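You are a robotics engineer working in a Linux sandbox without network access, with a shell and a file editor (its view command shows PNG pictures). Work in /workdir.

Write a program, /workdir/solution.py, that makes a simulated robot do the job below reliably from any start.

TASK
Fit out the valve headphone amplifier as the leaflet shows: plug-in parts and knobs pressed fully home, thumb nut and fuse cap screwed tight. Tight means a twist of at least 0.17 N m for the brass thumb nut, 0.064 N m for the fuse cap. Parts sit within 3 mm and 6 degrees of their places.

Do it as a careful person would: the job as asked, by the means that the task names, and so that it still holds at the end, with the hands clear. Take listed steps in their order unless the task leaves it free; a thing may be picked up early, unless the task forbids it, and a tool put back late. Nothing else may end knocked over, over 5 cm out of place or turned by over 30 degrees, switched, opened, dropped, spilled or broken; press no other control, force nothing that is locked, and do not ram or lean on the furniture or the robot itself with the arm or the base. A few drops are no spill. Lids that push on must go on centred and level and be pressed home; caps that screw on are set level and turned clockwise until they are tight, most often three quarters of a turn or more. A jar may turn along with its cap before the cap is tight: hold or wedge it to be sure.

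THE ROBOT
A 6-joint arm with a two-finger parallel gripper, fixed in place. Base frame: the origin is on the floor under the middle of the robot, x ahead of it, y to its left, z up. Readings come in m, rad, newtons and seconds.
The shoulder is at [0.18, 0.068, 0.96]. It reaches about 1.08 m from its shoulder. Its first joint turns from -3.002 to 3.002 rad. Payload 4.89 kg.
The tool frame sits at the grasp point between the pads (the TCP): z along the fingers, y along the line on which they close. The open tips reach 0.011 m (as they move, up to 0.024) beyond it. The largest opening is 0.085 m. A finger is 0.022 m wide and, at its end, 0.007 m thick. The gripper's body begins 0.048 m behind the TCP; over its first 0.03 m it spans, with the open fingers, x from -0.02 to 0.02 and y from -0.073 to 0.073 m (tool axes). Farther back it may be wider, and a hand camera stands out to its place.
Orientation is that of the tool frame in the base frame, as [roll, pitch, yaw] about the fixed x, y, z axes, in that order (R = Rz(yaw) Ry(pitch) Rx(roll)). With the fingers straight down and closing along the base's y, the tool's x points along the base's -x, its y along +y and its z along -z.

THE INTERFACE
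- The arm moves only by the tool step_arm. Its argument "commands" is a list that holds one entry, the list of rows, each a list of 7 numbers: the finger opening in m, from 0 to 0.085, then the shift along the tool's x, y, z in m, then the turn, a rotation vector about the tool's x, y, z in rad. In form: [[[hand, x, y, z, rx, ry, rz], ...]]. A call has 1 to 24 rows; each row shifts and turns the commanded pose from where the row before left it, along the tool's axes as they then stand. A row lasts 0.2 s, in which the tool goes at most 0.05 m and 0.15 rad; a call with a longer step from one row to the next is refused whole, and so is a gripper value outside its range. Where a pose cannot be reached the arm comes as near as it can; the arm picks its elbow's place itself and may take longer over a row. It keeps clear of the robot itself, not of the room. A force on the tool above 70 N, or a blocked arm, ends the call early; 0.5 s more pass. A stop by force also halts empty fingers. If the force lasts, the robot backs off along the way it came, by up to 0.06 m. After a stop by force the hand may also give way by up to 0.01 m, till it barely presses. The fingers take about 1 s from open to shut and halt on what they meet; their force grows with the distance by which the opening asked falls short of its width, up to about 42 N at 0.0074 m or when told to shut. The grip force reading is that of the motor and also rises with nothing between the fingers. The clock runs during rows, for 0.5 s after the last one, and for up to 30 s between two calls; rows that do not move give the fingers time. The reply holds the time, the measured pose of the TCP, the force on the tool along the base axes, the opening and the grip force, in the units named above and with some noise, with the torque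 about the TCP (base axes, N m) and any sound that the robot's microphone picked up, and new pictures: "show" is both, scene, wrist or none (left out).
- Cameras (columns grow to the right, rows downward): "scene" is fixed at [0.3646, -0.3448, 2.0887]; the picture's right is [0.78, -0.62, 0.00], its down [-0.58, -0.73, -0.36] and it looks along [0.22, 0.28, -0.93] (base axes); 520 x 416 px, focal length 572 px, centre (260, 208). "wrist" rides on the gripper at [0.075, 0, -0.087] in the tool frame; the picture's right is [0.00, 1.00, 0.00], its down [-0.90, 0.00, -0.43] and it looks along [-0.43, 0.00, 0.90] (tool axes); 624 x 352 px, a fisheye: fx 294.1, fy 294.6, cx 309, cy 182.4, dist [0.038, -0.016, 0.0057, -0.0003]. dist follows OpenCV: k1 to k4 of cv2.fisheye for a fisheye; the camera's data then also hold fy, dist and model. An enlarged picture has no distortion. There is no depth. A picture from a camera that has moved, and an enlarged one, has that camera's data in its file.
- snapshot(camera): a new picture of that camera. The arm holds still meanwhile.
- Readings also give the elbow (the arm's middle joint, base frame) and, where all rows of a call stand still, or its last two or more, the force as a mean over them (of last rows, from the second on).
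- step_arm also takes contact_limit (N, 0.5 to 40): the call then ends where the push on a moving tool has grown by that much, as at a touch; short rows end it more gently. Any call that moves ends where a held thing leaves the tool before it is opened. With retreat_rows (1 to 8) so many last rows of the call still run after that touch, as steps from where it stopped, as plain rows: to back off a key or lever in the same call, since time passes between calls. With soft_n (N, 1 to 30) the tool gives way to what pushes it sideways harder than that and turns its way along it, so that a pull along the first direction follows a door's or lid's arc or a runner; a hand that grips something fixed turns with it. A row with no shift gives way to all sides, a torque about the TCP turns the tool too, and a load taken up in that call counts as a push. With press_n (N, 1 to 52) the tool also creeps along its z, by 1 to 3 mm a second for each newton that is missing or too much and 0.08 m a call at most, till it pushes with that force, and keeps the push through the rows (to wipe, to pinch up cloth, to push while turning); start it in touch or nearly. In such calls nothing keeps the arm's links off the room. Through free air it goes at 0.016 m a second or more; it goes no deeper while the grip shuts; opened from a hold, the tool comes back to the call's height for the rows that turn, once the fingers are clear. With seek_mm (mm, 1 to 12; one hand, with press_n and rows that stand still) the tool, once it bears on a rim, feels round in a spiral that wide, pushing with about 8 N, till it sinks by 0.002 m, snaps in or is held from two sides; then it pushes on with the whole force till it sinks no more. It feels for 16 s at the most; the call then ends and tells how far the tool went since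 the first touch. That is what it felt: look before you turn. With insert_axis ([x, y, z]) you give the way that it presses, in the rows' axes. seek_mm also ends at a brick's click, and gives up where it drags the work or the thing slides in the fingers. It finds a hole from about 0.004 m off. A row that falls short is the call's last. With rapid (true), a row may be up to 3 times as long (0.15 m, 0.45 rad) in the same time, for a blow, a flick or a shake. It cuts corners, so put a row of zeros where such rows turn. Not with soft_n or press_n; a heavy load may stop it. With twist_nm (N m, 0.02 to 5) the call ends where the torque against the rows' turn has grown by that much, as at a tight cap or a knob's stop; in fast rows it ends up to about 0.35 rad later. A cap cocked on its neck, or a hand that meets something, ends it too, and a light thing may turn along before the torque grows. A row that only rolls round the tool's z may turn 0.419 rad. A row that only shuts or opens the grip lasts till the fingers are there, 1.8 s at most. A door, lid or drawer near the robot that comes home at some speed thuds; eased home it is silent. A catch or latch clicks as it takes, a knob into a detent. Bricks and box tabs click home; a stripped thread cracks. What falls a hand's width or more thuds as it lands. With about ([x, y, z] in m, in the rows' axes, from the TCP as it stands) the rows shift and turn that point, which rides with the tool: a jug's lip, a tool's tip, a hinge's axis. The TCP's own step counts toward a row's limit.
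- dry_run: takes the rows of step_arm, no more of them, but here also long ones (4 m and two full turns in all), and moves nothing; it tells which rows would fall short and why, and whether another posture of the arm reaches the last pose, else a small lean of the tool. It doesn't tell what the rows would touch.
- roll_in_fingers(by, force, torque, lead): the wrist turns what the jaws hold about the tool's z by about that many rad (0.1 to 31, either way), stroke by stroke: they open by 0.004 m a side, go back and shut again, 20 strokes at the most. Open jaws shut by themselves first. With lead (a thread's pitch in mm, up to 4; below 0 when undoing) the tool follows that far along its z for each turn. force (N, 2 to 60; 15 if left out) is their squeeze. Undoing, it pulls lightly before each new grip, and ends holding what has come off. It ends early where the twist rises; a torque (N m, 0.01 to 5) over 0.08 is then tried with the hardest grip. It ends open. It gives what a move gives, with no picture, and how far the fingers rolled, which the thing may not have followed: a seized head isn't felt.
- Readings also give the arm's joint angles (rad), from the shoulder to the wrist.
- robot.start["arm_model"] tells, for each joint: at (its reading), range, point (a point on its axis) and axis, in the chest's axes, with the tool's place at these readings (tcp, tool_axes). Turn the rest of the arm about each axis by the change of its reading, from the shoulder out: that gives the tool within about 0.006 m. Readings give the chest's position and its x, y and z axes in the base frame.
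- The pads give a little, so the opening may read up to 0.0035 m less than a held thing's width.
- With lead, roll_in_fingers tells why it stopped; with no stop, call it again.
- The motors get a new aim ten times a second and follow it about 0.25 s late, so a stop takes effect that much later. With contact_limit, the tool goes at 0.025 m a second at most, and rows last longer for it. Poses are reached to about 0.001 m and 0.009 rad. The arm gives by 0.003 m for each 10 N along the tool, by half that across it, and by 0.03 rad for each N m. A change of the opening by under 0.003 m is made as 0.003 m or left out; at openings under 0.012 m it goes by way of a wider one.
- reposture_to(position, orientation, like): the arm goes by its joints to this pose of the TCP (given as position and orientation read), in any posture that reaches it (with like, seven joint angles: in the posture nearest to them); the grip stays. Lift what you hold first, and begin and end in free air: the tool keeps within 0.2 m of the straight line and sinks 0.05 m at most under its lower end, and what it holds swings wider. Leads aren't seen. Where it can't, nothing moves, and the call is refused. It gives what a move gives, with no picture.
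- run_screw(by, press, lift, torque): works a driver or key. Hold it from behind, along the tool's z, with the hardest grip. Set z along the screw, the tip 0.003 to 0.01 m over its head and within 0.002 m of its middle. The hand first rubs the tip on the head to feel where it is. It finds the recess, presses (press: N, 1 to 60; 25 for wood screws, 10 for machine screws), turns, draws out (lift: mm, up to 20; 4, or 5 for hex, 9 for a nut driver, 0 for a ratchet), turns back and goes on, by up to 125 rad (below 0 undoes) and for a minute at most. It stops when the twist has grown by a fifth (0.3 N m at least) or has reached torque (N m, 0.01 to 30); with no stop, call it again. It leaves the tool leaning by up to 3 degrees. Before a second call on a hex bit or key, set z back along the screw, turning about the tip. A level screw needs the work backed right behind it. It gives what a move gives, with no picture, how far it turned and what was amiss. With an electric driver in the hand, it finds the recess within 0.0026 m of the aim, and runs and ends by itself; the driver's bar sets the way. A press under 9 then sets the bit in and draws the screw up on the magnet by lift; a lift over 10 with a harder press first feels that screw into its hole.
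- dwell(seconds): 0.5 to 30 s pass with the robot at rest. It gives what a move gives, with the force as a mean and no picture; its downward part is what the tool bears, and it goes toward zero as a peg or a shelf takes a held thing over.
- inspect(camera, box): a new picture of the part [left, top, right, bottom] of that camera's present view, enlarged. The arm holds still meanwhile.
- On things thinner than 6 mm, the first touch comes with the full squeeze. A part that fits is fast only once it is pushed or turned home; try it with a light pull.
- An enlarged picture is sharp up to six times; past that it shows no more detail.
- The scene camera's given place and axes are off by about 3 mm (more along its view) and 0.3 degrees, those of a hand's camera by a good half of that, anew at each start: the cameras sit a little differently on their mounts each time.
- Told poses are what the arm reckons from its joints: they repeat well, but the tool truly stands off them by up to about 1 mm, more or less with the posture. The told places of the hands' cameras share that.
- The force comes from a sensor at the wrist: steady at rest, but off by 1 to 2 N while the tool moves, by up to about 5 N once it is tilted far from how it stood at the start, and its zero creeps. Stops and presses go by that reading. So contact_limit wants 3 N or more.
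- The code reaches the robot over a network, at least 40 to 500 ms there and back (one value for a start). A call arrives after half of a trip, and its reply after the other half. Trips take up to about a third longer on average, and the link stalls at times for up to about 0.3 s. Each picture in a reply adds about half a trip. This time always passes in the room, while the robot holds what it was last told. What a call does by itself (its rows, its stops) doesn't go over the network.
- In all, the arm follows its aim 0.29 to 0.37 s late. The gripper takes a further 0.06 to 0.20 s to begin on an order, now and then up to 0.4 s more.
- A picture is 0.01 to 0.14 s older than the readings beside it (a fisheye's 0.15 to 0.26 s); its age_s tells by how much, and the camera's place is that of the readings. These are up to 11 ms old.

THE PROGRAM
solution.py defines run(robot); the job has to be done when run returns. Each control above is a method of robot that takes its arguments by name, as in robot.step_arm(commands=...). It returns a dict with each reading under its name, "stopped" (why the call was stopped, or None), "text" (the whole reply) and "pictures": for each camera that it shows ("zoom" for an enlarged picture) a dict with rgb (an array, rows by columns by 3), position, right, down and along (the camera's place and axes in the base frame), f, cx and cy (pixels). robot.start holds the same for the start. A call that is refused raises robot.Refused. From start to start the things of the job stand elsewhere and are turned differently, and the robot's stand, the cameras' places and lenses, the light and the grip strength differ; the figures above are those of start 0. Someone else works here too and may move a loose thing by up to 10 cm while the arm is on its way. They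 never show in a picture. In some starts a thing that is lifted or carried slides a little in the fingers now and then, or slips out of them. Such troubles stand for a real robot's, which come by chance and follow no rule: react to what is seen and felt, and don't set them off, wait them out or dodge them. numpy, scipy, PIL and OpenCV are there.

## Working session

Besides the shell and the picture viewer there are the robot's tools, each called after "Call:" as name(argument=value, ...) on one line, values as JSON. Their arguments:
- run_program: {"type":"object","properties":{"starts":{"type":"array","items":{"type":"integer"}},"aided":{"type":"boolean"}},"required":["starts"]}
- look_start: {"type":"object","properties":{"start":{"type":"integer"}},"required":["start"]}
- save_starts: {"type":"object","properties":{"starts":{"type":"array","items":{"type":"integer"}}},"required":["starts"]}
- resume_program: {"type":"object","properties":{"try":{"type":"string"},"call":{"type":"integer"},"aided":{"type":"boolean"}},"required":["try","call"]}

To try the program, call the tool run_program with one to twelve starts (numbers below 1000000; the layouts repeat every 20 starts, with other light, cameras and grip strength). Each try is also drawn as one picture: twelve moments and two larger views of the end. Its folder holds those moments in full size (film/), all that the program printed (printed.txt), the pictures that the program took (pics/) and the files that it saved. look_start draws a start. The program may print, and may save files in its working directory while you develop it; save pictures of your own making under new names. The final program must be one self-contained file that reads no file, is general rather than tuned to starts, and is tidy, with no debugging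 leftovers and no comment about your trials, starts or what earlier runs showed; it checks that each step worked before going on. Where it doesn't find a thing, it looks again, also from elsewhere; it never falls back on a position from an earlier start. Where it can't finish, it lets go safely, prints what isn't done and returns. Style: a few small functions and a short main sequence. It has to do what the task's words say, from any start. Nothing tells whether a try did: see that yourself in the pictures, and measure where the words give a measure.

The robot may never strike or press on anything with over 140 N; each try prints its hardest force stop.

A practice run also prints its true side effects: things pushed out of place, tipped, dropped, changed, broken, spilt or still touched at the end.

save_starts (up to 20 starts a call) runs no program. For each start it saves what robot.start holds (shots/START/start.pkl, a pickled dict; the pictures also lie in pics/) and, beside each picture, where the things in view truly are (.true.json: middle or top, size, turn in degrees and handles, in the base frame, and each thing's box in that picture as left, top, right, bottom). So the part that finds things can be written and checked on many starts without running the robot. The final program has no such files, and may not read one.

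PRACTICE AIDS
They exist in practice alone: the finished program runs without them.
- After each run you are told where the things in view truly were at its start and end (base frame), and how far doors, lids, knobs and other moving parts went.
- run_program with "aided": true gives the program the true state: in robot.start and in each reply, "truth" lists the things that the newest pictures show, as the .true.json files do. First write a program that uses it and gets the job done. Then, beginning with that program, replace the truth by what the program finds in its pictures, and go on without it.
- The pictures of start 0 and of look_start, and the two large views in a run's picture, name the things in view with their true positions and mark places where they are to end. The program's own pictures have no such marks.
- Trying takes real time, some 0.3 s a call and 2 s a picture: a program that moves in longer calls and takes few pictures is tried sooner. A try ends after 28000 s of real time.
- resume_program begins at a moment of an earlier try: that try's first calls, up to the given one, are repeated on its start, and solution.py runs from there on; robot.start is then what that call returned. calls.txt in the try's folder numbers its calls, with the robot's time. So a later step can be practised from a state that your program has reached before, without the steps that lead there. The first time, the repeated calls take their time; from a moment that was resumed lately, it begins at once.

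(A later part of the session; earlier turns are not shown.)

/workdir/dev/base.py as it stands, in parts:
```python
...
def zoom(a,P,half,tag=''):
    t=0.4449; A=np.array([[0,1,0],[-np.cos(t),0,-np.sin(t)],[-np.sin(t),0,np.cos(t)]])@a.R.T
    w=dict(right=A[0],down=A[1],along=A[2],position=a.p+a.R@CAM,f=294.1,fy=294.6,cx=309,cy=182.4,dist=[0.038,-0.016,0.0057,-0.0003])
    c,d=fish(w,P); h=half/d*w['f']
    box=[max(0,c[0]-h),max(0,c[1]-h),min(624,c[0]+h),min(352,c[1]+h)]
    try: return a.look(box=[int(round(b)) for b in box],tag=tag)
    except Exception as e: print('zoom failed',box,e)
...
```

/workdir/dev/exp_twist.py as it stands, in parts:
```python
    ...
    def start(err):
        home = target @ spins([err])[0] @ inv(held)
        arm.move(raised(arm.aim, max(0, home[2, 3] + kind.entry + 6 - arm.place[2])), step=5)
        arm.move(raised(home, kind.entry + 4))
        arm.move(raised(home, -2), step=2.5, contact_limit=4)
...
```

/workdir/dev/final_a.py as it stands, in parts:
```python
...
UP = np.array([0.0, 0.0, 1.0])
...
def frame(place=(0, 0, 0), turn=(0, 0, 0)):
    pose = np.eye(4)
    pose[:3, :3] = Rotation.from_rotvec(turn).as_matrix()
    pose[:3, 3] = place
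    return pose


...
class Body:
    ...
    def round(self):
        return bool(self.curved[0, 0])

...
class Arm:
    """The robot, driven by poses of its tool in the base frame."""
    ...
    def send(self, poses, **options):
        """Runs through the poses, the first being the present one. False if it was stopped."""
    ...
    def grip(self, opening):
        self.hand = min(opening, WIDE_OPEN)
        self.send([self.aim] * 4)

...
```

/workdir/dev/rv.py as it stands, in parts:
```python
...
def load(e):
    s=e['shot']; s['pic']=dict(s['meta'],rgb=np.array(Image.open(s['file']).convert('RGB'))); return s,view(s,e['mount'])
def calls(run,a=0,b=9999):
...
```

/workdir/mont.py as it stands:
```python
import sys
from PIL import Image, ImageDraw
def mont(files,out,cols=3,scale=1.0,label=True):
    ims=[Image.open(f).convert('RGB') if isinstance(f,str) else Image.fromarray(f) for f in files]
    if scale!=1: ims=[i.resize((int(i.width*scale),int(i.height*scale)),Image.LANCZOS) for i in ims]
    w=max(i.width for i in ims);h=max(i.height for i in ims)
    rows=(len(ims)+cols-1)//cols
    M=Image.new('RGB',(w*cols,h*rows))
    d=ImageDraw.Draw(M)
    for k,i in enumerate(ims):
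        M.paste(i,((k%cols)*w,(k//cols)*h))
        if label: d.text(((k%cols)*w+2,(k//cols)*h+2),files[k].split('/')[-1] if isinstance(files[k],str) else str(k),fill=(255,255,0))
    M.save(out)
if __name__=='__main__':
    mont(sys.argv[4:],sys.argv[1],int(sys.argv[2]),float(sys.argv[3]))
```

View /tmp/m.png

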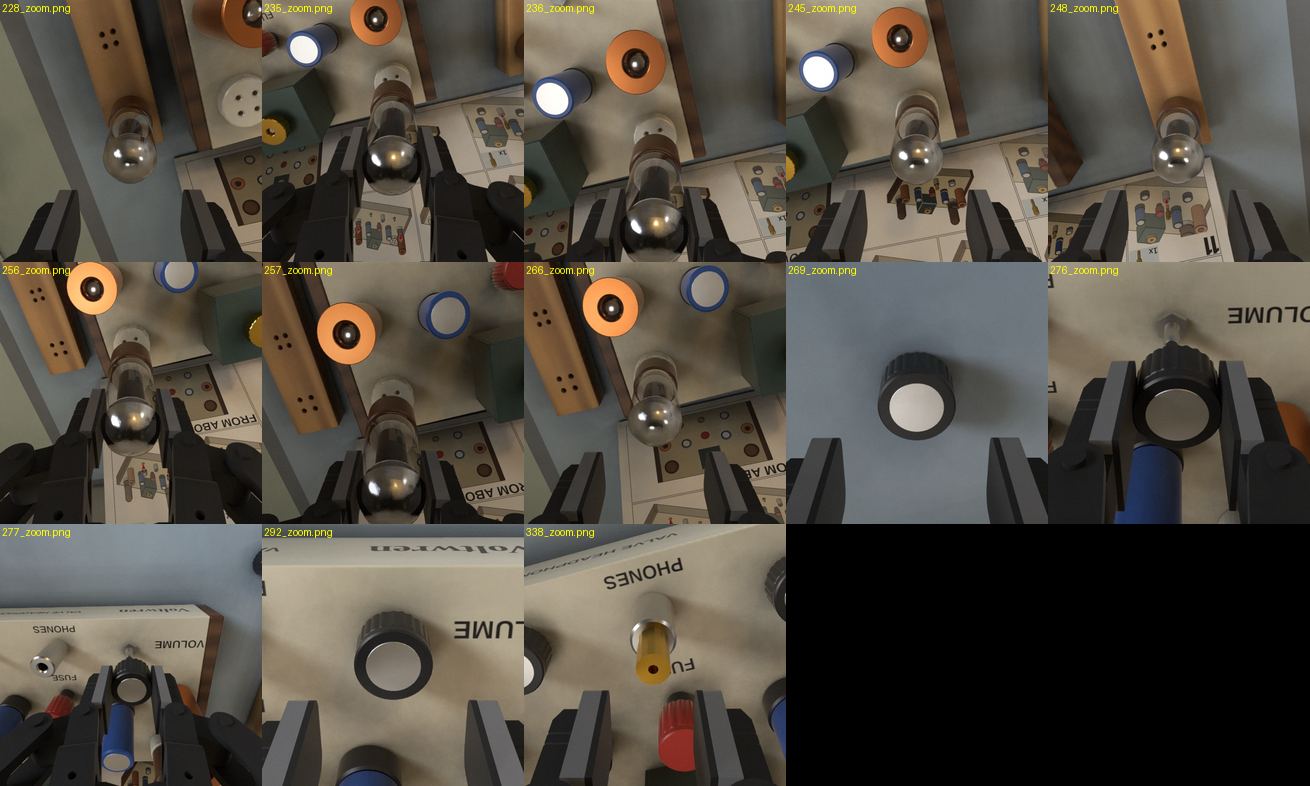

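View /tmp/a.png

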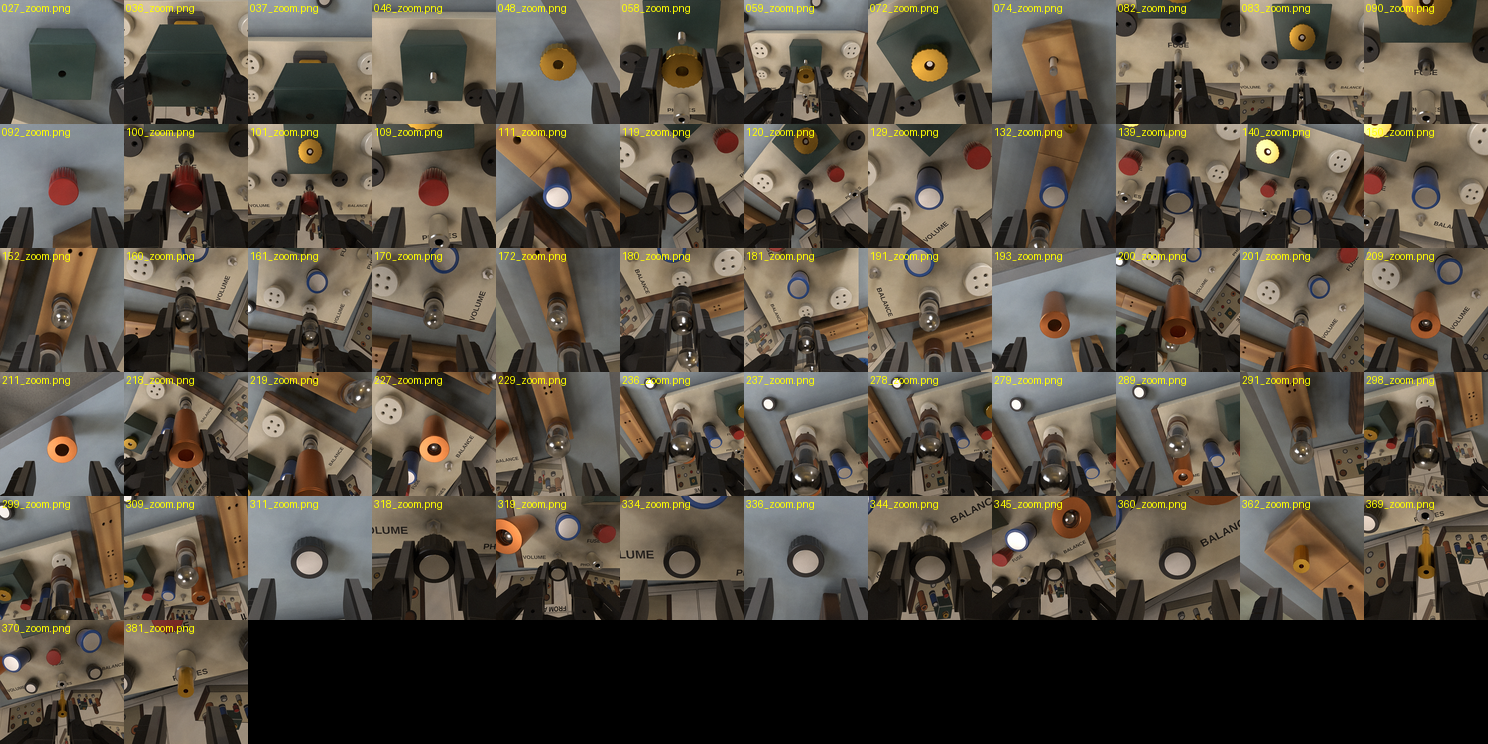

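Call:
run_program(starts=[210,211,212,213,214,215,216,217,218,219])

```text
start 210: the program ran to its end; ended at 815 s after 306 calls; force stops 0; side effects: none; picture: runs/025_start210/film.png
truly, at the start (base frame, m): amplifier chassis middle [0.4, -0.614, 0.797], turned -140.0 degrees; valve screen middle [0.271, -0.429, 0.778], turned -128.0 degrees; valve screen middle [0.221, -0.575, 0.778], turned -47.0 degrees; transformer cover middle [0.422, -0.284, 0.766], turned 163.0 degrees; large valve middle [0.573, -0.516, 0.815], turned -135.0 degrees; small valve middle [0.53, -0.474, 0.796], turned -135.0 degrees; capacitor middle [0.489, -0.433, 0.791], turned -135.0 degrees; control knob middle [0.28, -0.501, 0.749], turned 85.0 degrees; large valve middle [0.269, -0.82, 0.815], turned -135.0 degrees; small valve middle [0.226, -0.778, 0.796], turned -135.0 degrees; capacitor middle [0.185, -0.737, 0.791], turned -135.0 degrees; control knob middle [0.181, -0.655, 0.749], turned -124.0 degrees; brass thumb nut middle [0.221, -0.465, 0.747], turned 102.0 degrees; fuse cap middle [0.202, -0.891, 0.752], turned -36.0 degrees; jack adapter middle [0.145, -0.697, 0.77], turned -135.0 degrees; pillar middle [0.011, -0.824, 0.83], turned -135.0 degrees
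truly, at the end (base frame, m): amplifier chassis middle [0.401, -0.614, 0.797], turned -140.0 degrees; valve screen middle [0.477, -0.539, 0.828], turned -162.0 degrees; valve screen middle [0.313, -0.678, 0.828], turned -67.0 degrees; transformer cover middle [0.433, -0.653, 0.816], turned 130.0 degrees; large valve middle [0.512, -0.592, 0.846], turned -140.0 degrees; small valve middle [0.478, -0.539, 0.828], turned 130.0 degrees; capacitor middle [0.359, -0.647, 0.822], turned -140.0 degrees; control knob middle [0.408, -0.527, 0.803], turned 109.0 degrees; large valve middle [0.36, -0.721, 0.846], turned -140.0 degrees; small valve middle [0.313, -0.678, 0.828], turned 130.0 degrees; capacitor middle [0.439, -0.579, 0.822], turned -140.0 degrees; control knob middle [0.313, -0.607, 0.803], turned -69.0 degrees; brass thumb nut middle [0.433, -0.652, 0.85], turned 148.0 degrees; fuse cap middle [0.392, -0.604, 0.816], turned 87.0 degrees; jack adapter middle [0.359, -0.566, 0.818], turned -110.0 degrees; amplifier leaflet middle [0.541, -0.792, 0.873], turned -133.0 degrees

start 211: the program ran to its end; ended at 968 s after 350 calls; force stops 0; side effects: none; picture: runs/025_start211/film.png
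truly, at the start (base frame, m): amplifier chassis middle [0.516, -0.565, 0.797], turned -127.0 degrees; valve screen middle [0.351, -0.526, 0.778], turned 121.0 degrees; valve screen middle [0.275, -0.479, 0.778], turned 71.0 degrees; transformer cover middle [0.758, -0.347, 0.766], turned -55.0 degrees; large valve middle [0.714, -0.445, 0.815], turned -135.0 degrees; small valve middle [0.672, -0.403, 0.796], turned -135.0 degrees; capacitor middle [0.615, -0.357, 0.786], turned 158.0 degrees; control knob middle [0.687, -0.481, 0.749], turned 138.0 degrees; large valve middle [0.41, -0.75, 0.815], turned -135.0 degrees; small valve middle [0.368, -0.707, 0.796], turned -135.0 degrees; capacitor middle [0.327, -0.666, 0.791], turned -135.0 degrees; control knob middle [0.304, -0.57, 0.749], turned 174.0 degrees; brass thumb nut middle [0.489, -0.392, 0.747], turned 52.0 degrees; fuse cap middle [0.371, -0.781, 0.752], turned 56.0 degrees; jack adapter middle [0.286, -0.626, 0.77], turned -135.0 degrees; peg tier middle [0.704, -0.131, 0.756], turned -135.0 degrees
truly, at the end (base frame, m): amplifier chassis middle [0.517, -0.565, 0.797], turned -127.0 degrees; valve screen middle [0.574, -0.473, 0.828], turned 99.0 degrees; valve screen middle [0.445, -0.647, 0.828], turned 50.0 degrees; transformer cover middle [0.556, -0.595, 0.816], turned -126.0 degrees; large valve middle [0.62, -0.518, 0.846], turned -127.0 degrees; small valve middle [0.575, -0.474, 0.828], turned 143.0 degrees; capacitor middle [0.484, -0.605, 0.822], turned -127.0 degrees; control knob middle [0.43, -0.578, 0.803], turned -125.0 degrees; large valve middle [0.501, -0.678, 0.846], turned -127.0 degrees; small valve middle [0.446, -0.647, 0.828], turned 143.0 degrees; capacitor middle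 [0.546, -0.522, 0.822], turned -127.0 degrees; control knob middle [0.504, -0.478, 0.803], turned -103.0 degrees; brass thumb nut middle [0.557, -0.595, 0.85], turned 38.0 degrees; fuse cap middle [0.505, -0.557, 0.816], turned 141.0 degrees; jack adapter middle [0.465, -0.527, 0.818], turned -111.0 degrees; amplifier leaflet middle [0.646, -0.754, 0.873], turned -134.0 degrees
thumb nut: it is not in the fingers

start 212: the program ran to its end; ended at 835 s after 305 calls; force stops 0; side effects: none; picture: runs/025_start212/film.png
truly, at the start (base frame, m): amplifier chassis middle [0.479, -0.676, 0.797], turned 48.0 degrees; valve screen middle [0.647, -0.406, 0.778], turned 111.0 degrees; valve screen middle [0.785, -0.524, 0.778], turned -161.0 degrees; transformer cover middle [0.454, -0.421, 0.766], turned 119.0 degrees; large valve middle [0.679, -0.552, 0.815], turned -135.0 degrees; small valve middle [0.636, -0.509, 0.796], turned -135.0 degrees; capacitor middle [0.595, -0.468, 0.791], turned -135.0 degrees; control knob middle [0.275, -0.671, 0.749], turned 64.0 degrees; large valve middle [0.375, -0.856, 0.815], turned -135.0 degrees; small valve middle [0.332, -0.813, 0.796], turned -135.0 degrees; capacitor middle [0.291, -0.772, 0.791], turned -135.0 degrees; control knob middle [0.308, -0.525, 0.749], turned -111.0 degrees; brass thumb nut middle [0.188, -0.753, 0.747], turned -79.0 degrees; fuse cap middle [0.369, -0.59, 0.752], turned 121.0 degrees; jack adapter middle [0.251, -0.732, 0.77], turned -135.0 degrees
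truly, at the end (base frame, m): amplifier chassis middle [0.479, -0.676, 0.797], turned 48.0 degrees; valve screen middle [0.413, -0.762, 0.828], turned 54.0 degrees; valve screen middle [0.557, -0.602, 0.828], turned 127.0 degrees; transformer cover middle [0.442, -0.643, 0.816], turned 138.0 degrees; large valve middle [0.371, -0.714, 0.846], turned -132.0 degrees; small valve middle [0.412, -0.762, 0.828], turned 138.0 degrees; capacitor middle [0.445, -0.717, 0.822], turned -132.0 degrees; control knob middle [0.566, -0.672, 0.803], turned 83.0 degrees; large valve middle [0.505, -0.565, 0.846], turned -132.0 degrees; small valve middle [0.557, -0.602, 0.828], turned 138.0 degrees; capacitor middle [0.515, -0.639, 0.822], turned -132.0 degrees; control knob middle [0.483, -0.764, 0.803], turned -79.0 degrees; brass thumb nut middle [0.442, -0.643, 0.85], turned -24.0 degrees; fuse cap middle [0.489, -0.686, 0.816], turned 126.0 degrees; jack adapter middle [0.526, -0.719, 0.818], turned -103.0 degrees; amplifier leaflet middle [0.58, -0.886, 0.873], turned -136.0 degrees

start 213: the program ran to its end; ended at 864 s after 312 calls; force stops 0; side effects: none; picture: runs/025_start213/film.png
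truly, at the start (base frame, m): amplifier chassis middle [0.585, 0.508, 0.797], turned -41.0 degrees; valve screen middle [0.37, 0.424, 0.778], turned 89.0 degrees; valve screen middle [0.559, 0.824, 0.778], turned -44.0 degrees; transformer cover middle [0.28, 0.528, 0.766], turned 10.0 degrees; fuse middle [0.357, 0.555, 0.778], turned -45.0 degrees; large valve middle [0.481, 0.679, 0.815], turned -45.0 degrees; small valve middle [0.438, 0.636, 0.796], turned -45.0 degrees; capacitor middle [0.409, 0.603, 0.786], turned -14.0 degrees; control knob middle [0.506, 0.334, 0.749], turned 42.0 degrees; large valve middle [0.785, 0.375, 0.815], turned -45.0 degrees; small valve middle [0.742, 0.332, 0.796], turned -45.0 degrees; capacitor middle [0.701, 0.291, 0.791], turned -45.0 degrees; control knob middle [0.681, 0.341, 0.749], turned 125.0 degrees; brass thumb nut middle [0.394, 0.48, 0.747], turned 86.0 degrees; fuse cap middle [0.393, 0.349, 0.752], turned -59.0 degrees; jack adapter middle [0.661, 0.251, 0.77], turned -45.0 degrees
truly, at the end (base frame, m): amplifier chassis middle [0.585, 0.508, 0.797], turned -41.0 degrees; valve screen middle [0.499, 0.574, 0.828], turned 48.0 degrees; valve screen middle [0.661, 0.431, 0.828], turned -115.0 degrees; transformer cover middle [0.618, 0.545, 0.816], turned 49.0 degrees; large valve middle [0.546, 0.615, 0.846], turned -41.0 degrees; small valve middle [0.499, 0.573, 0.828], turned -131.0 degrees; capacitor middle [0.623, 0.472, 0.822], turned -41.0 degrees; control knob middle [0.497, 0.502, 0.803], turned 61.0 degrees; small valve middle [0.661, 0.43, 0.828], turned -131.0 degrees; capacitor middle [0.545, 0.541, 0.822], turned -41.0 degrees; control knob middle [0.591, 0.42, 0.803], turned -171.0 degrees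; brass thumb nut middle [0.618, 0.545, 0.85], turned 46.0 degrees; fuse cap middle [0.576, 0.497, 0.816], turned -85.0 degrees; jack adapter middle [0.543, 0.46, 0.818], turned -26.0 degrees; amplifier leaflet middle [0.783, 0.627, 0.873], turned -45.0 degrees; fir tree middle [0.778, 0.205, 0.772], turned -45.0 degrees

start 214: the program ran to its end; ended at 905 s after 306 calls; force stops 0; side effects: none; picture: runs/025_start214/film.png
truly, at the start (base frame, m): amplifier chassis middle [0.427, -0.548, 0.797], turned -138.0 degrees; valve screen middle [0.381, -0.405, 0.778], turned 158.0 degrees; valve screen middle [0.596, -0.303, 0.778], turned 170.0 degrees; transformer cover middle [0.515, -0.21, 0.766], turned -157.0 degrees; large valve middle [0.643, -0.445, 0.815], turned -135.0 degrees; small valve middle [0.601, -0.403, 0.796], turned -135.0 degrees; capacitor middle [0.56, -0.362, 0.791], turned -135.0 degrees; control knob middle [0.313, -0.426, 0.749], turned 61.0 degrees; large valve middle [0.339, -0.75, 0.815], turned -135.0 degrees; small valve middle [0.297, -0.707, 0.796], turned -135.0 degrees; capacitor middle [0.256, -0.666, 0.791], turned -135.0 degrees; control knob middle [0.43, -0.259, 0.749], turned -56.0 degrees; brass thumb nut middle [0.144, -0.578, 0.747], turned 159.0 degrees; fuse cap middle [0.358, -0.842, 0.752], turned 64.0 degrees; jack adapter middle [0.216, -0.626, 0.77], turned -135.0 degrees
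truly, at the end (base frame, m): amplifier chassis middle [0.426, -0.548, 0.797], turned -138.0 degrees; valve screen middle [0.5, -0.469, 0.828], turned 125.0 degrees; valve screen middle [0.341, -0.615, 0.828], turned 103.0 degrees; transformer cover middle [0.459, -0.585, 0.816], turned -138.0 degrees; large valve middle [0.537, -0.521, 0.846], turned -138.0 degrees; small valve middle [0.501, -0.469, 0.828], turned 132.0 degrees; capacitor middle [0.386, -0.581, 0.822], turned -138.0 degrees; control knob middle [0.43, -0.46, 0.803], turned 88.0 degrees; large valve middle [0.39, -0.656, 0.846], turned -138.0 degrees; small valve middle [0.341, -0.615, 0.828], turned 132.0 degrees; capacitor middle [0.463, -0.511, 0.822], turned -138.0 degrees; control knob middle [0.339, -0.544, 0.803], turned -89.0 degrees; brass thumb nut middle [0.46, -0.585, 0.85], turned 159.0 degrees; fuse cap middle [0.417, -0.537, 0.816], turned 130.0 degrees; jack adapter middle [0.383, -0.501, 0.818], turned -108.0 degrees; amplifier leaflet middle [0.68, -0.635, 0.873], turned -131.0 degrees

start 215: the program ran to its end; ended at 935 s after 320 calls; force stops 0; side effects: none; picture: runs/025_start215/film.png
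truly, at the start (base frame, m): amplifier chassis middle [0.712, 0.135, 0.797], turned -88.0 degrees; valve screen middle [0.565, 0.195, 0.778], turned 79.0 degrees; valve screen middle [0.512, 0.314, 0.778], turned 42.0 degrees; transformer cover middle [0.513, 0.432, 0.766], turned -140.0 degrees; fuse middle [0.595, 0.39, 0.778], turned -90.0 degrees; large valve middle [0.77, 0.39, 0.815], turned -90.0 degrees; small valve middle [0.71, 0.39, 0.796], turned -90.0 degrees; capacitor middle [0.652, 0.379, 0.786], turned 91.0 degrees; control knob middle [0.692, 0.312, 0.749], turned -170.0 degrees; large valve middle [0.77, -0.04, 0.815], turned -90.0 degrees; small valve middle [0.71, -0.04, 0.796], turned -90.0 degrees; capacitor middle [0.652, -0.04, 0.791], turned -90.0 degrees; control knob middle [0.519, 0.018, 0.749], turned -167.0 degrees; brass thumb nut middle [0.568, 0.262, 0.747], turned 100.0 degrees; fuse cap middle [0.565, 0.144, 0.752], turned -49.0 degrees; jack adapter middle [0.595, -0.04, 0.77], turned -90.0 degrees
truly, at the end (base frame, m): amplifier chassis middle [0.712, 0.135, 0.797], turned -88.0 degrees; valve screen middle [0.708, 0.027, 0.828], turned 21.0 degrees; valve screen middle [0.7, 0.242, 0.828], turned 89.0 degrees; transformer cover middle [0.763, 0.137, 0.816], turned -178.0 degrees; large valve middle [0.771, 0.037, 0.846], turned -88.0 degrees; small valve middle [0.701, 0.242, 0.828], turned 2.0 degrees; capacitor middle [0.712, 0.082, 0.822], turned -88.0 degrees; control knob middle [0.652, 0.071, 0.803], turned -93.0 degrees; large valve middle [0.764, 0.237, 0.846], turned -88.0 degrees; small valve middle [0.708, 0.027, 0.828], turned -178.0 degrees; capacitor middle [0.708, 0.187, 0.822], turned -88.0 degrees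; control knob middle [0.648, 0.195, 0.803], turned -120.0 degrees; brass thumb nut middle [0.762, 0.136, 0.85], turned 134.0 degrees; fuse cap middle [0.698, 0.134, 0.816], turned 13.0 degrees; jack adapter middle [0.648, 0.133, 0.818], turned -90.0 degrees; amplifier leaflet middle [0.936, 0.185, 0.873], turned -89.0 degrees

start 216: the program ran to its end; ended at 844 s after 316 calls; force stops 0; side effects: none; picture: runs/025_start216/film.png
truly, at the start (base frame, m): amplifier chassis middle [0.366, 0.672, 0.797], turned -49.0 degrees; valve screen middle [0.223, 0.967, 0.778], turned 131.0 degrees; valve screen middle [0.323, 0.506, 0.778], turned -175.0 degrees; transformer cover middle [0.084, 0.836, 0.766], turned -171.0 degrees; fuse middle [0.145, 0.767, 0.778], turned -45.0 degrees; large valve middle [0.269, 0.891, 0.815], turned -45.0 degrees; small valve middle [0.226, 0.849, 0.796], turned -45.0 degrees; capacitor middle [0.185, 0.808, 0.791], turned -45.0 degrees; control knob middle [0.097, 0.693, 0.749], turned -50.0 degrees; large valve middle [0.573, 0.587, 0.815], turned -45.0 degrees; small valve middle [0.53, 0.545, 0.796], turned -45.0 degrees; capacitor middle [0.489, 0.504, 0.791], turned -45.0 degrees; control knob middle [0.169, 0.598, 0.749], turned -31.0 degrees; brass thumb nut middle [0.262, 0.528, 0.747], turned -58.0 degrees; fuse cap middle [0.534, 0.451, 0.752], turned 82.0 degrees; jack adapter middle [0.449, 0.463, 0.77], turned -45.0 degrees
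truly, at the end (base frame, m): amplifier chassis middle [0.366, 0.672, 0.797], turned -49.0 degrees; valve screen middle [0.43, 0.584, 0.828], turned 126.0 degrees; valve screen middle [0.29, 0.748, 0.828], turned -120.0 degrees; transformer cover middle [0.404, 0.703, 0.816], turned 131.0 degrees; large valve middle [0.473, 0.631, 0.846], turned -49.0 degrees; small valve middle [0.43, 0.584, 0.828], turned -49.0 degrees; capacitor middle [0.398, 0.631, 0.822], turned -49.0 degrees; control knob middle [0.279, 0.678, 0.803], turned -54.0 degrees; large valve middle [0.343, 0.783, 0.846], turned -49.0 degrees; small valve middle [0.29, 0.748, 0.828], turned 41.0 degrees; capacitor middle [0.331, 0.71, 0.822], turned -49.0 degrees; control knob middle [0.359, 0.584, 0.803], turned -51.0 degrees; brass thumb nut middle [0.404, 0.704, 0.85], turned -52.0 degrees; fuse cap middle [0.356, 0.662, 0.816], turned 172.0 degrees; jack adapter middle [0.318, 0.63, 0.818], turned -19.0 degrees; amplifier leaflet middle [0.526, 0.844, 0.873], turned -44.0 degrees

start 217: the program ran to its end; ended at 838 s after 312 calls; force stops 0; side effects: none; picture: runs/025_start217/film.png
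truly, at the start (base frame, m): amplifier chassis middle [0.479, -0.528, 0.797], turned -140.0 degrees; valve screen middle [0.655, -0.251, 0.778], turned 69.0 degrees; valve screen middle [0.463, -0.328, 0.778], turned 158.0 degrees; transformer cover middle [0.347, -0.439, 0.766], turned 122.0 degrees; large valve middle [0.679, -0.41, 0.815], turned -135.0 degrees; small valve middle [0.636, -0.368, 0.796], turned -135.0 degrees; capacitor middle [0.595, -0.327, 0.791], turned -135.0 degrees; control knob middle [0.207, -0.509, 0.749], turned 141.0 degrees; large valve middle [0.375, -0.714, 0.815], turned -135.0 degrees; small valve middle [0.332, -0.672, 0.796], turned -135.0 degrees; capacitor middle [0.298, -0.624, 0.786], turned -8.0 degrees; control knob middle [0.261, -0.454, 0.749], turned 105.0 degrees; brass thumb nut middle [0.465, -0.219, 0.747], turned -14.0 degrees; fuse cap middle [0.283, -0.529, 0.752], turned -104.0 degrees; jack adapter middle [0.251, -0.59, 0.77], turned -135.0 degrees; pillar middle [0.117, -0.718, 0.83], turned -135.0 degrees
truly, at the end (base frame, m): amplifier chassis middle [0.479, -0.528, 0.797], turned -140.0 degrees; valve screen middle [0.392, -0.592, 0.828], turned -41.0 degrees; valve screen middle [0.556, -0.452, 0.828], turned 124.0 degrees; transformer cover middle [0.511, -0.566, 0.816], turned 130.0 degrees; large valve middle [0.591, -0.505, 0.846], turned -140.0 degrees; small valve middle [0.556, -0.452, 0.828], turned 130.0 degrees; capacitor middle [0.517, -0.493, 0.822], turned -140.0 degrees; control knob middle [0.486, -0.441, 0.803], turned -179.0 degrees; large valve middle [0.438, -0.635, 0.846], turned -140.0 degrees; small valve middle [0.392, -0.592, 0.828], turned 130.0 degrees; capacitor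 middle [0.438, -0.561, 0.822], turned -140.0 degrees; control knob middle [0.392, -0.521, 0.803], turned 100.0 degrees; brass thumb nut middle [0.511, -0.566, 0.85], turned -31.0 degrees; fuse cap middle [0.47, -0.518, 0.816], turned -84.0 degrees; jack adapter middle [0.438, -0.48, 0.818], turned -110.0 degrees; amplifier leaflet middle [0.621, -0.696, 0.873], turned -137.0 degrees

start 218: the program ran to its end; ended at 947 s after 337 calls; force stops 0; side effects: none; picture: runs/025_start218/film.png
truly, at the start (base frame, m): amplifier chassis middle [0.542, -0.63, 0.797], turned -137.0 degrees; valve screen middle [0.538, -0.382, 0.778], turned 69.0 degrees; valve screen middle [0.624, -0.261, 0.778], turned 55.0 degrees; transformer cover middle [0.568, -0.298, 0.766], turned -129.0 degrees; large valve middle [0.714, -0.516, 0.815], turned -135.0 degrees; small valve middle [0.672, -0.474, 0.796], turned -135.0 degrees; capacitor middle [0.631, -0.433, 0.791], turned -135.0 degrees; control knob middle [0.779, -0.436, 0.749], turned 171.0 degrees; large valve middle [0.41, -0.82, 0.815], turned -135.0 degrees; small valve middle [0.368, -0.778, 0.796], turned -135.0 degrees; capacitor middle [0.327, -0.737, 0.791], turned -135.0 degrees; control knob middle [0.389, -0.581, 0.749], turned -163.0 degrees; brass thumb nut middle [0.409, -0.442, 0.747], turned 180.0 degrees; fuse cap middle [0.444, -0.542, 0.752], turned 100.0 degrees; jack adapter middle [0.286, -0.697, 0.77], turned -135.0 degrees; pillar middle [0.152, -0.824, 0.83], turned -135.0 degrees
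truly, at the end (base frame, m): amplifier chassis middle [0.542, -0.63, 0.797], turned -137.0 degrees; valve screen middle [0.615, -0.55, 0.828], turned 5.0 degrees; valve screen middle [0.457, -0.698, 0.828], turned -97.0 degrees; transformer cover middle [0.577, -0.666, 0.816], turned -47.0 degrees; large valve middle [0.653, -0.602, 0.846], turned -137.0 degrees; small valve middle [0.616, -0.55, 0.828], turned 133.0 degrees; capacitor middle [0.503, -0.664, 0.822], turned -137.0 degrees; control knob middle [0.455, -0.627, 0.803], turned 78.0 degrees; large valve middle [0.507, -0.738, 0.846], turned -137.0 degrees; small valve middle [0.458, -0.698, 0.828], turned 133.0 degrees; capacitor middle [0.579, -0.593, 0.822], turned -137.0 degrees; control knob middle [0.545, -0.542, 0.803], turned -150.0 degrees; brass thumb nut middle [0.577, -0.666, 0.85], turned 134.0 degrees; fuse cap middle [0.533, -0.62, 0.816], turned 105.0 degrees; jack adapter middle [0.499, -0.583, 0.818], turned -108.0 degrees; amplifier leaflet middle [0.685, -0.783, 0.873], turned -136.0 degrees
thumb nut: it is not where it was

start 219: the program ran to its end; ended at 827 s after 305 calls; force stops 0; side effects: none; picture: runs/025_start219/film.png
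truly, at the start (base frame, m): amplifier chassis middle [0.773, -0.058, 0.797], turned -85.0 degrees; valve screen middle [0.574, -0.157, 0.778], turned -53.0 degrees; valve screen middle [0.721, 0.229, 0.778], turned -139.0 degrees; transformer cover middle [0.547, 0.033, 0.766], turned -84.0 degrees; fuse middle [0.645, 0.14, 0.778], turned -90.0 degrees; large valve middle [0.82, 0.14, 0.815], turned -90.0 degrees; small valve middle [0.76, 0.14, 0.796], turned -90.0 degrees; capacitor middle [0.702, 0.14, 0.791], turned -90.0 degrees; control knob middle [0.55, -0.272, 0.749], turned -157.0 degrees; large valve middle [0.82, -0.29, 0.815], turned -90.0 degrees; small valve middle [0.76, -0.29, 0.796], turned -90.0 degrees; capacitor middle [0.702, -0.29, 0.791], turned -90.0 degrees; control knob middle [0.832, -0.393, 0.749], turned -63.0 degrees; brass thumb nut middle [0.623, -0.086, 0.747], turned 2.0 degrees; fuse cap middle [0.571, -0.089, 0.752], turned -135.0 degrees; jack adapter middle [0.645, -0.29, 0.77], turned -90.0 degrees
truly, at the end (base frame, m): amplifier chassis middle [0.773, -0.058, 0.797], turned -85.0 degrees; valve screen middle [0.757, 0.049, 0.828], turned -63.0 degrees; valve screen middle [0.775, -0.166, 0.828], turned 166.0 degrees; transformer cover middle [0.823, -0.054, 0.816], turned -85.0 degrees; large valve middle [0.82, 0.047, 0.846], turned -85.0 degrees; small valve middle [0.757, 0.049, 0.828], turned -175.0 degrees; capacitor middle [0.776, -0.11, 0.822], turned -85.0 degrees; control knob middle [0.707, -0.001, 0.803], turned -107.0 degrees; large valve middle [0.837, -0.153, 0.846], turned -85.0 degrees; small valve middle [0.774, -0.166, 0.828], turned -175.0 degrees; capacitor middle [0.767, -0.006, 0.822],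 turned -85.0 degrees; control knob middle [0.717, -0.125, 0.803], turned 16.0 degrees; brass thumb nut middle [0.823, -0.054, 0.85], turned -30.0 degrees; fuse cap middle [0.76, -0.059, 0.816], turned -62.0 degrees; jack adapter middle [0.71, -0.063, 0.818], turned -56.0 degrees; amplifier leaflet middle [0.991, -0.064, 0.873], turned -90.0 degrees
```

```bash
cd /workdir; python3 - <<'E'
import glob
from mont import mont
P=lambda s: sorted(glob.glob(f'runs/025_start{s}/pics/*zoom.png'))
a,b,c=P(211),P(218),P(213); print(len(a),len(b),len(c))
mont(a[12:33],'/tmp/m.png',7,0.36)
mont(b[13:15]+b[22:29]+c[-20:-11],'/tmp/a.png',9,0.29)
E
sed -n 36,56p runs/025_start211/calls.txt | tr '\n' ';'
```

```text
87 81 72
36 99.2 s step_arm;37 104.3 s step_arm;38 106.0 s step_arm;39 107.7 s step_arm;40 109.5 s step_arm;41 109.5 s inspect;42 113.6 s step_arm;43 113.6 s inspect;44 115.1 s step_arm;45 116.8 s step_arm;46 118.7 s step_arm;47 120.7 s step_arm;48 122.6 s step_arm;49 124.4 s step_arm;50 124.5 s inspect;51 126.7 s step_arm;52 126.7 s inspect;53 128.9 s step_arm;54 128.9 s inspect;55 131.1 s step_arm;56 131.2 s inspect;
```

View /tmp/m.png

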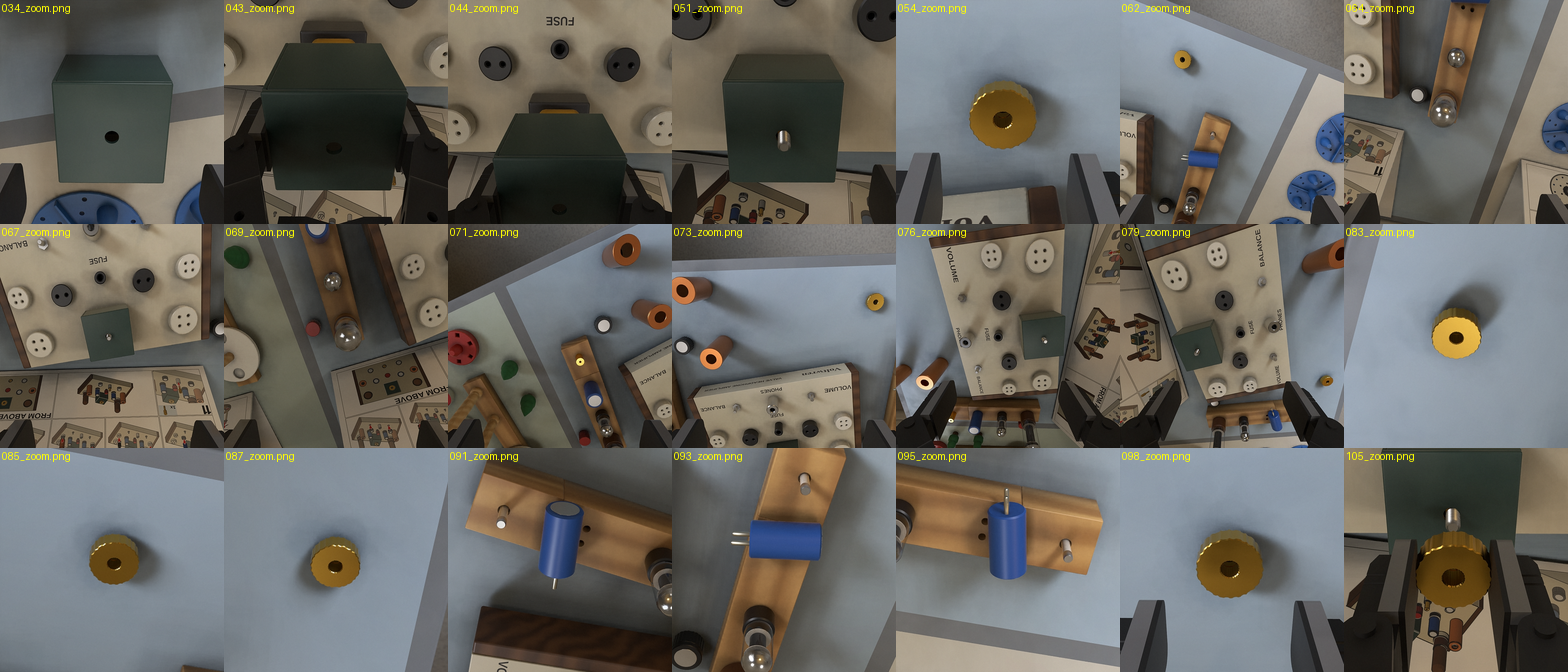

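View /tmp/a.png

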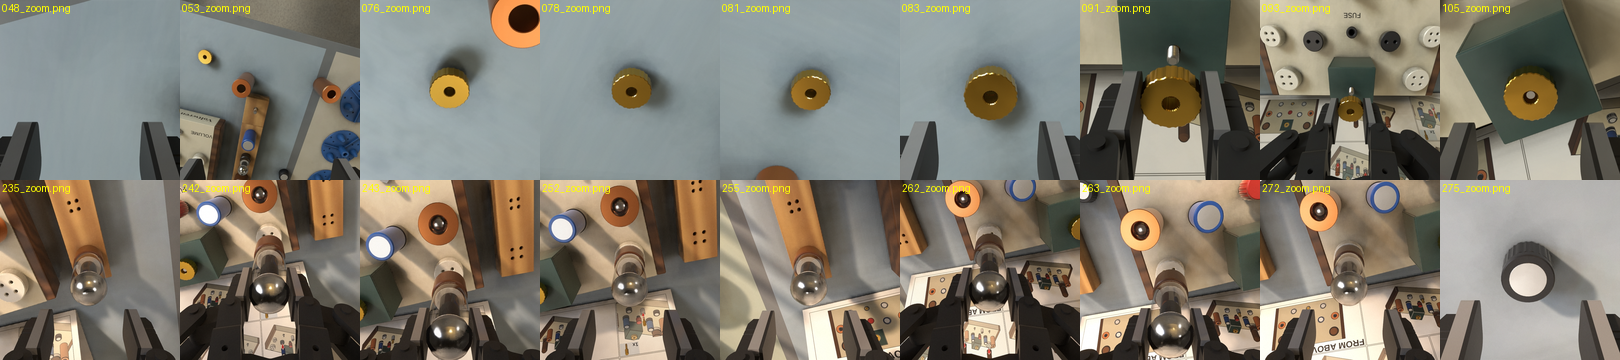

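```bash
cd /workdir/dev; python3 - <<'E'
import glob,json,pickle,numpy as np
for d in sorted(glob.glob('../runs/02[45]_*')):
    L=[l.split() for l in open(d+'/calls.txt')]; L=[l for l in L if l[0].isdigit()]
    print(d[-3:],[round(float(L[k][1])-float(L[k-1][1])) for k in range(len(L)) if L[k][3].startswith('roll')],end='; ')
print()
for f in sorted(glob.glob('../runs/02[23]_*/log.pkl')):
    R=[(kw['torque'],r.get('fingers rolled'),r.get('strokes')) for n,kw,r in pickle.load(open(f,'rb')) if n=='roll_in_fingers']
    print(f[17:20],'nut %.1f cap %.1f'%(sum(x[1] for x in R if x[0]>.2),sum(x[1] for x in R if x[0]<.2)),end='; ')
print()
for d in ('022_start177','025_start217'):
    out=[]
    for f in sorted(glob.glob(f'../runs/{d}/pics/*zoom.json'))[12:30]:
        j=json.load(open(f)); out.append('%s(%.0f,%.0f|%.0f)'%(f[-13:-10],1000*j['position'][0],1000*j['position'][1],np.degrees(np.arctan2(j['right'][1],j['right'][0]))))
    print(d,' '.join(out[10:]))
E
```

```text
200 [69, 67, 37, 53]; 201 [65, 63, 35, 58]; 202 [66, 66, 35, 58]; 203 [68, 65, 36, 51]; 204 [67, 66, 37, 60]; 205 [68, 66, 37, 60]; 206 [70, 67, 36, 52]; 207 [69, 66, 36, 60]; 208 [66, 64, 36, 59]; 209 [68, 66, 37, 61]; 210 [66, 64, 36, 59]; 211 [68, 66, 36, 52]; 212 [68, 64, 35, 51]; 213 [69, 66, 36, 61]; 214 [69, 68, 37, 62]; 215 [66, 65, 35, 59]; 216 [67, 65, 38, 60]; 217 [67, 67, 37, 60]; 218 [70, 65, 36, 51]; 219 [68, 66, 36, 60]; 
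170 nut 37.9 cap 12.4; 171 nut 37.6 cap 11.7; 172 nut 38.1 cap 11.6; 173 nut 37.8 cap 12.4; 174 nut 37.9 cap 12.5; 175 nut 38.0 cap 12.4; 176 nut 37.8 cap 12.2; 177 nut 38.2 cap 14.4; 178 nut 37.9 cap 12.5; 179 nut 37.9 cap 12.4; 143 nut 37.9 cap 12.4; 160 nut 37.9 cap 11.4; 161 nut 38.0 cap 11.4; 162 nut 37.7 cap 12.5; 163 nut 37.9 cap 12.5; 164 nut 38.2 cap 12.3; 165 nut 38.0 cap 12.4; 166 nut 38.0 cap 12.4; 167 nut 37.9 cap 12.4; 168 nut 37.7 cap 12.7; 169 nut 37.9 cap 12.5; 45/ nut 38.0 cap 12.2; 
022_start177 089(414,-448|40) 095(415,-448|40) 098(209,-527|90) 105(422,-459|40) 106(422,-459|40) 115(535,-477|-58) 117(597,-252|-0) 124(525,-418|-5)
025_start217 088(412,-449|41) 094(412,-449|41) 097(243,-463|30) 104(420,-458|41) 105(420,-458|41) 114(423,-455|38) 116(596,-249|-0) 123(523,-415|-5)
```

```bash
cd /workdir; grep roll runs/024_start200/calls.txt runs/025_start214/calls.txt runs/025_start216/calls.txt; cat dev/final_a.py > solution.py; cat >> solution.py <<'E'


def run(robot):
    arm = Arm(robot)
    arm.hand = arm.opening
    zero = np.mean([robot.dwell(seconds=0.5)["moment"][2] for _ in range(6)])
    arm.grip(0)
    out = []
    for k in range(40):
        goal = frame(arm.aim[:3, 3]) @ frame(turn=0.012 * UP) @ frame(-arm.aim[:3, 3]) @ arm.aim
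        arm.send([arm.aim, goal, goal])
        out.append("%.2f" % (arm.twist - zero))
    print("undoing, N m per 0.012 rad:", " ".join(out), "opening", arm.opening)
E
```

```text
runs/024_start200/calls.txt:50 201.3 s roll_in_fingers
runs/024_start200/calls.txt:51 268.1 s roll_in_fingers
runs/024_start200/calls.txt:52 305.4 s roll_in_fingers
runs/024_start200/calls.txt:85 423.7 s roll_in_fingers
runs/025_start214/calls.txt:50 199.8 s roll_in_fingers
runs/025_start214/calls.txt:51 267.4 s roll_in_fingers
runs/025_start214/calls.txt:52 304.7 s roll_in_fingers
runs/025_start214/calls.txt:85 433.4 s roll_in_fingers
runs/025_start216/calls.txt:49 181.9 s roll_in_fingers
runs/025_start216/calls.txt:50 246.5 s roll_in_fingers
runs/025_start216/calls.txt:51 284.7 s roll_in_fingers
runs/025_start216/calls.txt:84 402.0 s roll_in_fingers
```

Call:
resume_program(try="025_start214", call=85)

```text
start 214: the program ran to its end; ended at 499 s after 47 calls; force stops 0; side effects: am fuse cap is still touched; picture: runs/026_start214/film.png
truly, at the start (base frame, m): amplifier chassis middle [0.427, -0.548, 0.797], turned -138.0 degrees; valve screen middle [0.381, -0.405, 0.778], turned 158.0 degrees; valve screen middle [0.596, -0.303, 0.778], turned 170.0 degrees; transformer cover middle [0.515, -0.21, 0.766], turned -157.0 degrees; large valve middle [0.643, -0.445, 0.815], turned -135.0 degrees; small valve middle [0.601, -0.403, 0.796], turned -135.0 degrees; capacitor middle [0.56, -0.362, 0.791], turned -135.0 degrees; control knob middle [0.313, -0.426, 0.749], turned 61.0 degrees; large valve middle [0.339, -0.75, 0.815], turned -135.0 degrees; small valve middle [0.297, -0.707, 0.796], turned -135.0 degrees; capacitor middle [0.256, -0.666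, 0.791], turned -135.0 degrees; control knob middle [0.43, -0.259, 0.749], turned -56.0 degrees; brass thumb nut middle [0.144, -0.578, 0.747], turned 159.0 degrees; fuse cap middle [0.358, -0.842, 0.752], turned 64.0 degrees; jack adapter middle [0.216, -0.626, 0.77], turned -135.0 degrees
truly, at the end (base frame, m): amplifier chassis middle [0.426, -0.548, 0.797], turned -138.0 degrees; valve screen middle [0.381, -0.405, 0.778], turned 158.0 degrees; valve screen middle [0.596, -0.303, 0.778], turned 170.0 degrees; transformer cover middle [0.459, -0.585, 0.816], turned -138.0 degrees; large valve middle [0.643, -0.445, 0.815], turned -135.0 degrees; small valve middle [0.601, -0.403, 0.796], turned -135.0 degrees; capacitor middle [0.56, -0.362, 0.791], turned -135.0 degrees; control knob middle [0.313, -0.426, 0.749], turned 61.0 degrees; large valve middle [0.339, -0.75, 0.815], turned -135.0 degrees; small valve middle [0.297, -0.707, 0.796], turned -135.0 degrees; capacitor middle [0.256, -0.666, 0.791], turned -135.0 degrees; control knob middle [0.43, -0.259, 0.749], turned -56.0 degrees; brass thumb nut middle [0.46, -0.585, 0.85], turned 159.0 degrees; fuse cap middle [0.417, -0.537, 0.816], turned 155.0 degrees; jack adapter middle [0.216, -0.626, 0.77], turned -135.0 degrees; amplifier leaflet middle [0.68, -0.635, 0.873], turned -131.0 degrees
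undoing, N m per 0.012 rad: -0.07 -0.09 -0.05 -0.06 -0.07 -0.09 -0.07 -0.04 -0.04 -0.05 -0.03 -0.09 -0.08 -0.07 -0.08 -0.07 -0.07 -0.07 -0.06 -0.07 -0.05 -0.05 -0.05 -0.04 -0.04 -0.04 -0.04 -0.03 -0.01 -0.01 -0.02 -0.02 -0.03 -0.02 -0.02 -0.03 -0.03 -0.03 -0.03 0.00 opening 22.0
```

Call:
resume_program(try="025_start216", call=51)

```text
start 216: the program ran to its end; ended at 338 s after 47 calls; force stops 0; side effects: am nut is still touched; picture: runs/027_start216/film.png
truly, at the start (base frame, m): amplifier chassis middle [0.366, 0.672, 0.797], turned -49.0 degrees; valve screen middle [0.223, 0.967, 0.778], turned 131.0 degrees; valve screen middle [0.323, 0.506, 0.778], turned -175.0 degrees; transformer cover middle [0.084, 0.836, 0.766], turned -171.0 degrees; fuse middle [0.145, 0.767, 0.778], turned -45.0 degrees; large valve middle [0.269, 0.891, 0.815], turned -45.0 degrees; small valve middle [0.226, 0.849, 0.796], turned -45.0 degrees; capacitor middle [0.185, 0.808, 0.791], turned -45.0 degrees; control knob middle [0.097, 0.693, 0.749], turned -50.0 degrees; large valve middle [0.573, 0.587, 0.815], turned -45.0 degrees; small valve middle [0.53, 0.545, 0.796], turned -45.0 degrees; capacitor middle [0.489, 0.504, 0.791], turned -45.0 degrees; control knob middle [0.169, 0.598, 0.749], turned -31.0 degrees; brass thumb nut middle [0.262, 0.528, 0.747], turned -58.0 degrees; fuse cap middle [0.534, 0.451, 0.752], turned 82.0 degrees; jack adapter middle [0.449, 0.463, 0.77], turned -45.0 degrees
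truly, at the end (base frame, m): amplifier chassis middle [0.366, 0.672, 0.797], turned -49.0 degrees; valve screen middle [0.223, 0.967, 0.778], turned 131.0 degrees; valve screen middle [0.323, 0.506, 0.778], turned -175.0 degrees; transformer cover middle [0.404, 0.704, 0.816], turned 131.0 degrees; fuse middle [0.145, 0.767, 0.778], turned -45.0 degrees; large valve middle [0.269, 0.891, 0.815], turned -45.0 degrees; small valve middle [0.226, 0.849, 0.796], turned -45.0 degrees; capacitor middle [0.185, 0.808, 0.791], turned -45.0 degrees; control knob middle [0.097, 0.693, 0.749], turned -50.0 degrees; large valve middle [0.573, 0.587, 0.815], turned -45.0 degrees; small valve middle [0.53, 0.545, 0.796], turned -45.0 degrees; capacitor middle [0.489, 0.504, 0.791], turned -45.0 degrees; control knob middle [0.169, 0.598, 0.749], turned -31.0 degrees; brass thumb nut middle [0.404, 0.704, 0.85], turned -32.0 degrees; fuse cap middle [0.534, 0.451, 0.752], turned 82.0 degrees; jack adapter middle [0.449, 0.463, 0.77], turned -45.0 degrees
undoing, N m per 0.012 rad: -0.09 -0.13 -0.11 -0.04 -0.11 -0.12 -0.10 -0.18 -0.12 -0.08 -0.07 -0.14 -0.14 -0.14 -0.13 -0.15 -0.11 -0.17 -0.13 -0.11 -0.13 -0.15 -0.09 -0.10 -0.03 -0.08 -0.09 -0.08 -0.04 -0.05 -0.06 -0.07 -0.06 -0.04 -0.04 -0.06 -0.03 -0.03 -0.03 -0.01 opening 25.2
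```

```bash
cd /workdir; cat dev/final_a.py > solution.py; cat > dev/exp_tight.py <<'E'


def run(robot):
    w = robot.start["grip_width"]
    def twist(n=10):
        m = [robot.dwell(seconds=0.5)["moment"][2] for _ in range(n)]
        return np.mean(m), np.std(m)
    name = "fuse cap" if robot.start["position"][2] < 0.85 else "brass thumb nut"
    def yaw():
        r = robot.snapshot(camera="wrist")
        return [t["yaw"] for t in r["truth"] if t["name"] == name], [t["yaw"] for t in r["truth"] if "chassis" in t["name"]]
    zero, sd = twist(20)
    print(name, "zero %.3f sd %.3f" % (zero, sd), yaw())
    r = robot.step_arm(commands=[[[0, 0, 0, 0, 0, 0, 0]] * 4]); y0 = r["orientation"][2]
    out = []
    for k in range(45):
        r = robot.step_arm(commands=[[[0, 0, 0, 0, 0, 0, 0.03]]])
        out.append("%.0f:%.3f%s" % (np.degrees((y0 - r["orientation"][2]) % (2 * np.pi)), twist(6)[0] - zero, r.get("heard", "")))
        if k % 4 == 3: out.append("[%s]" % yaw()[0])
    print(" ".join(out), yaw())
E
cat dev/exp_tight.py >> solution.py
```

```text
(no output)
```

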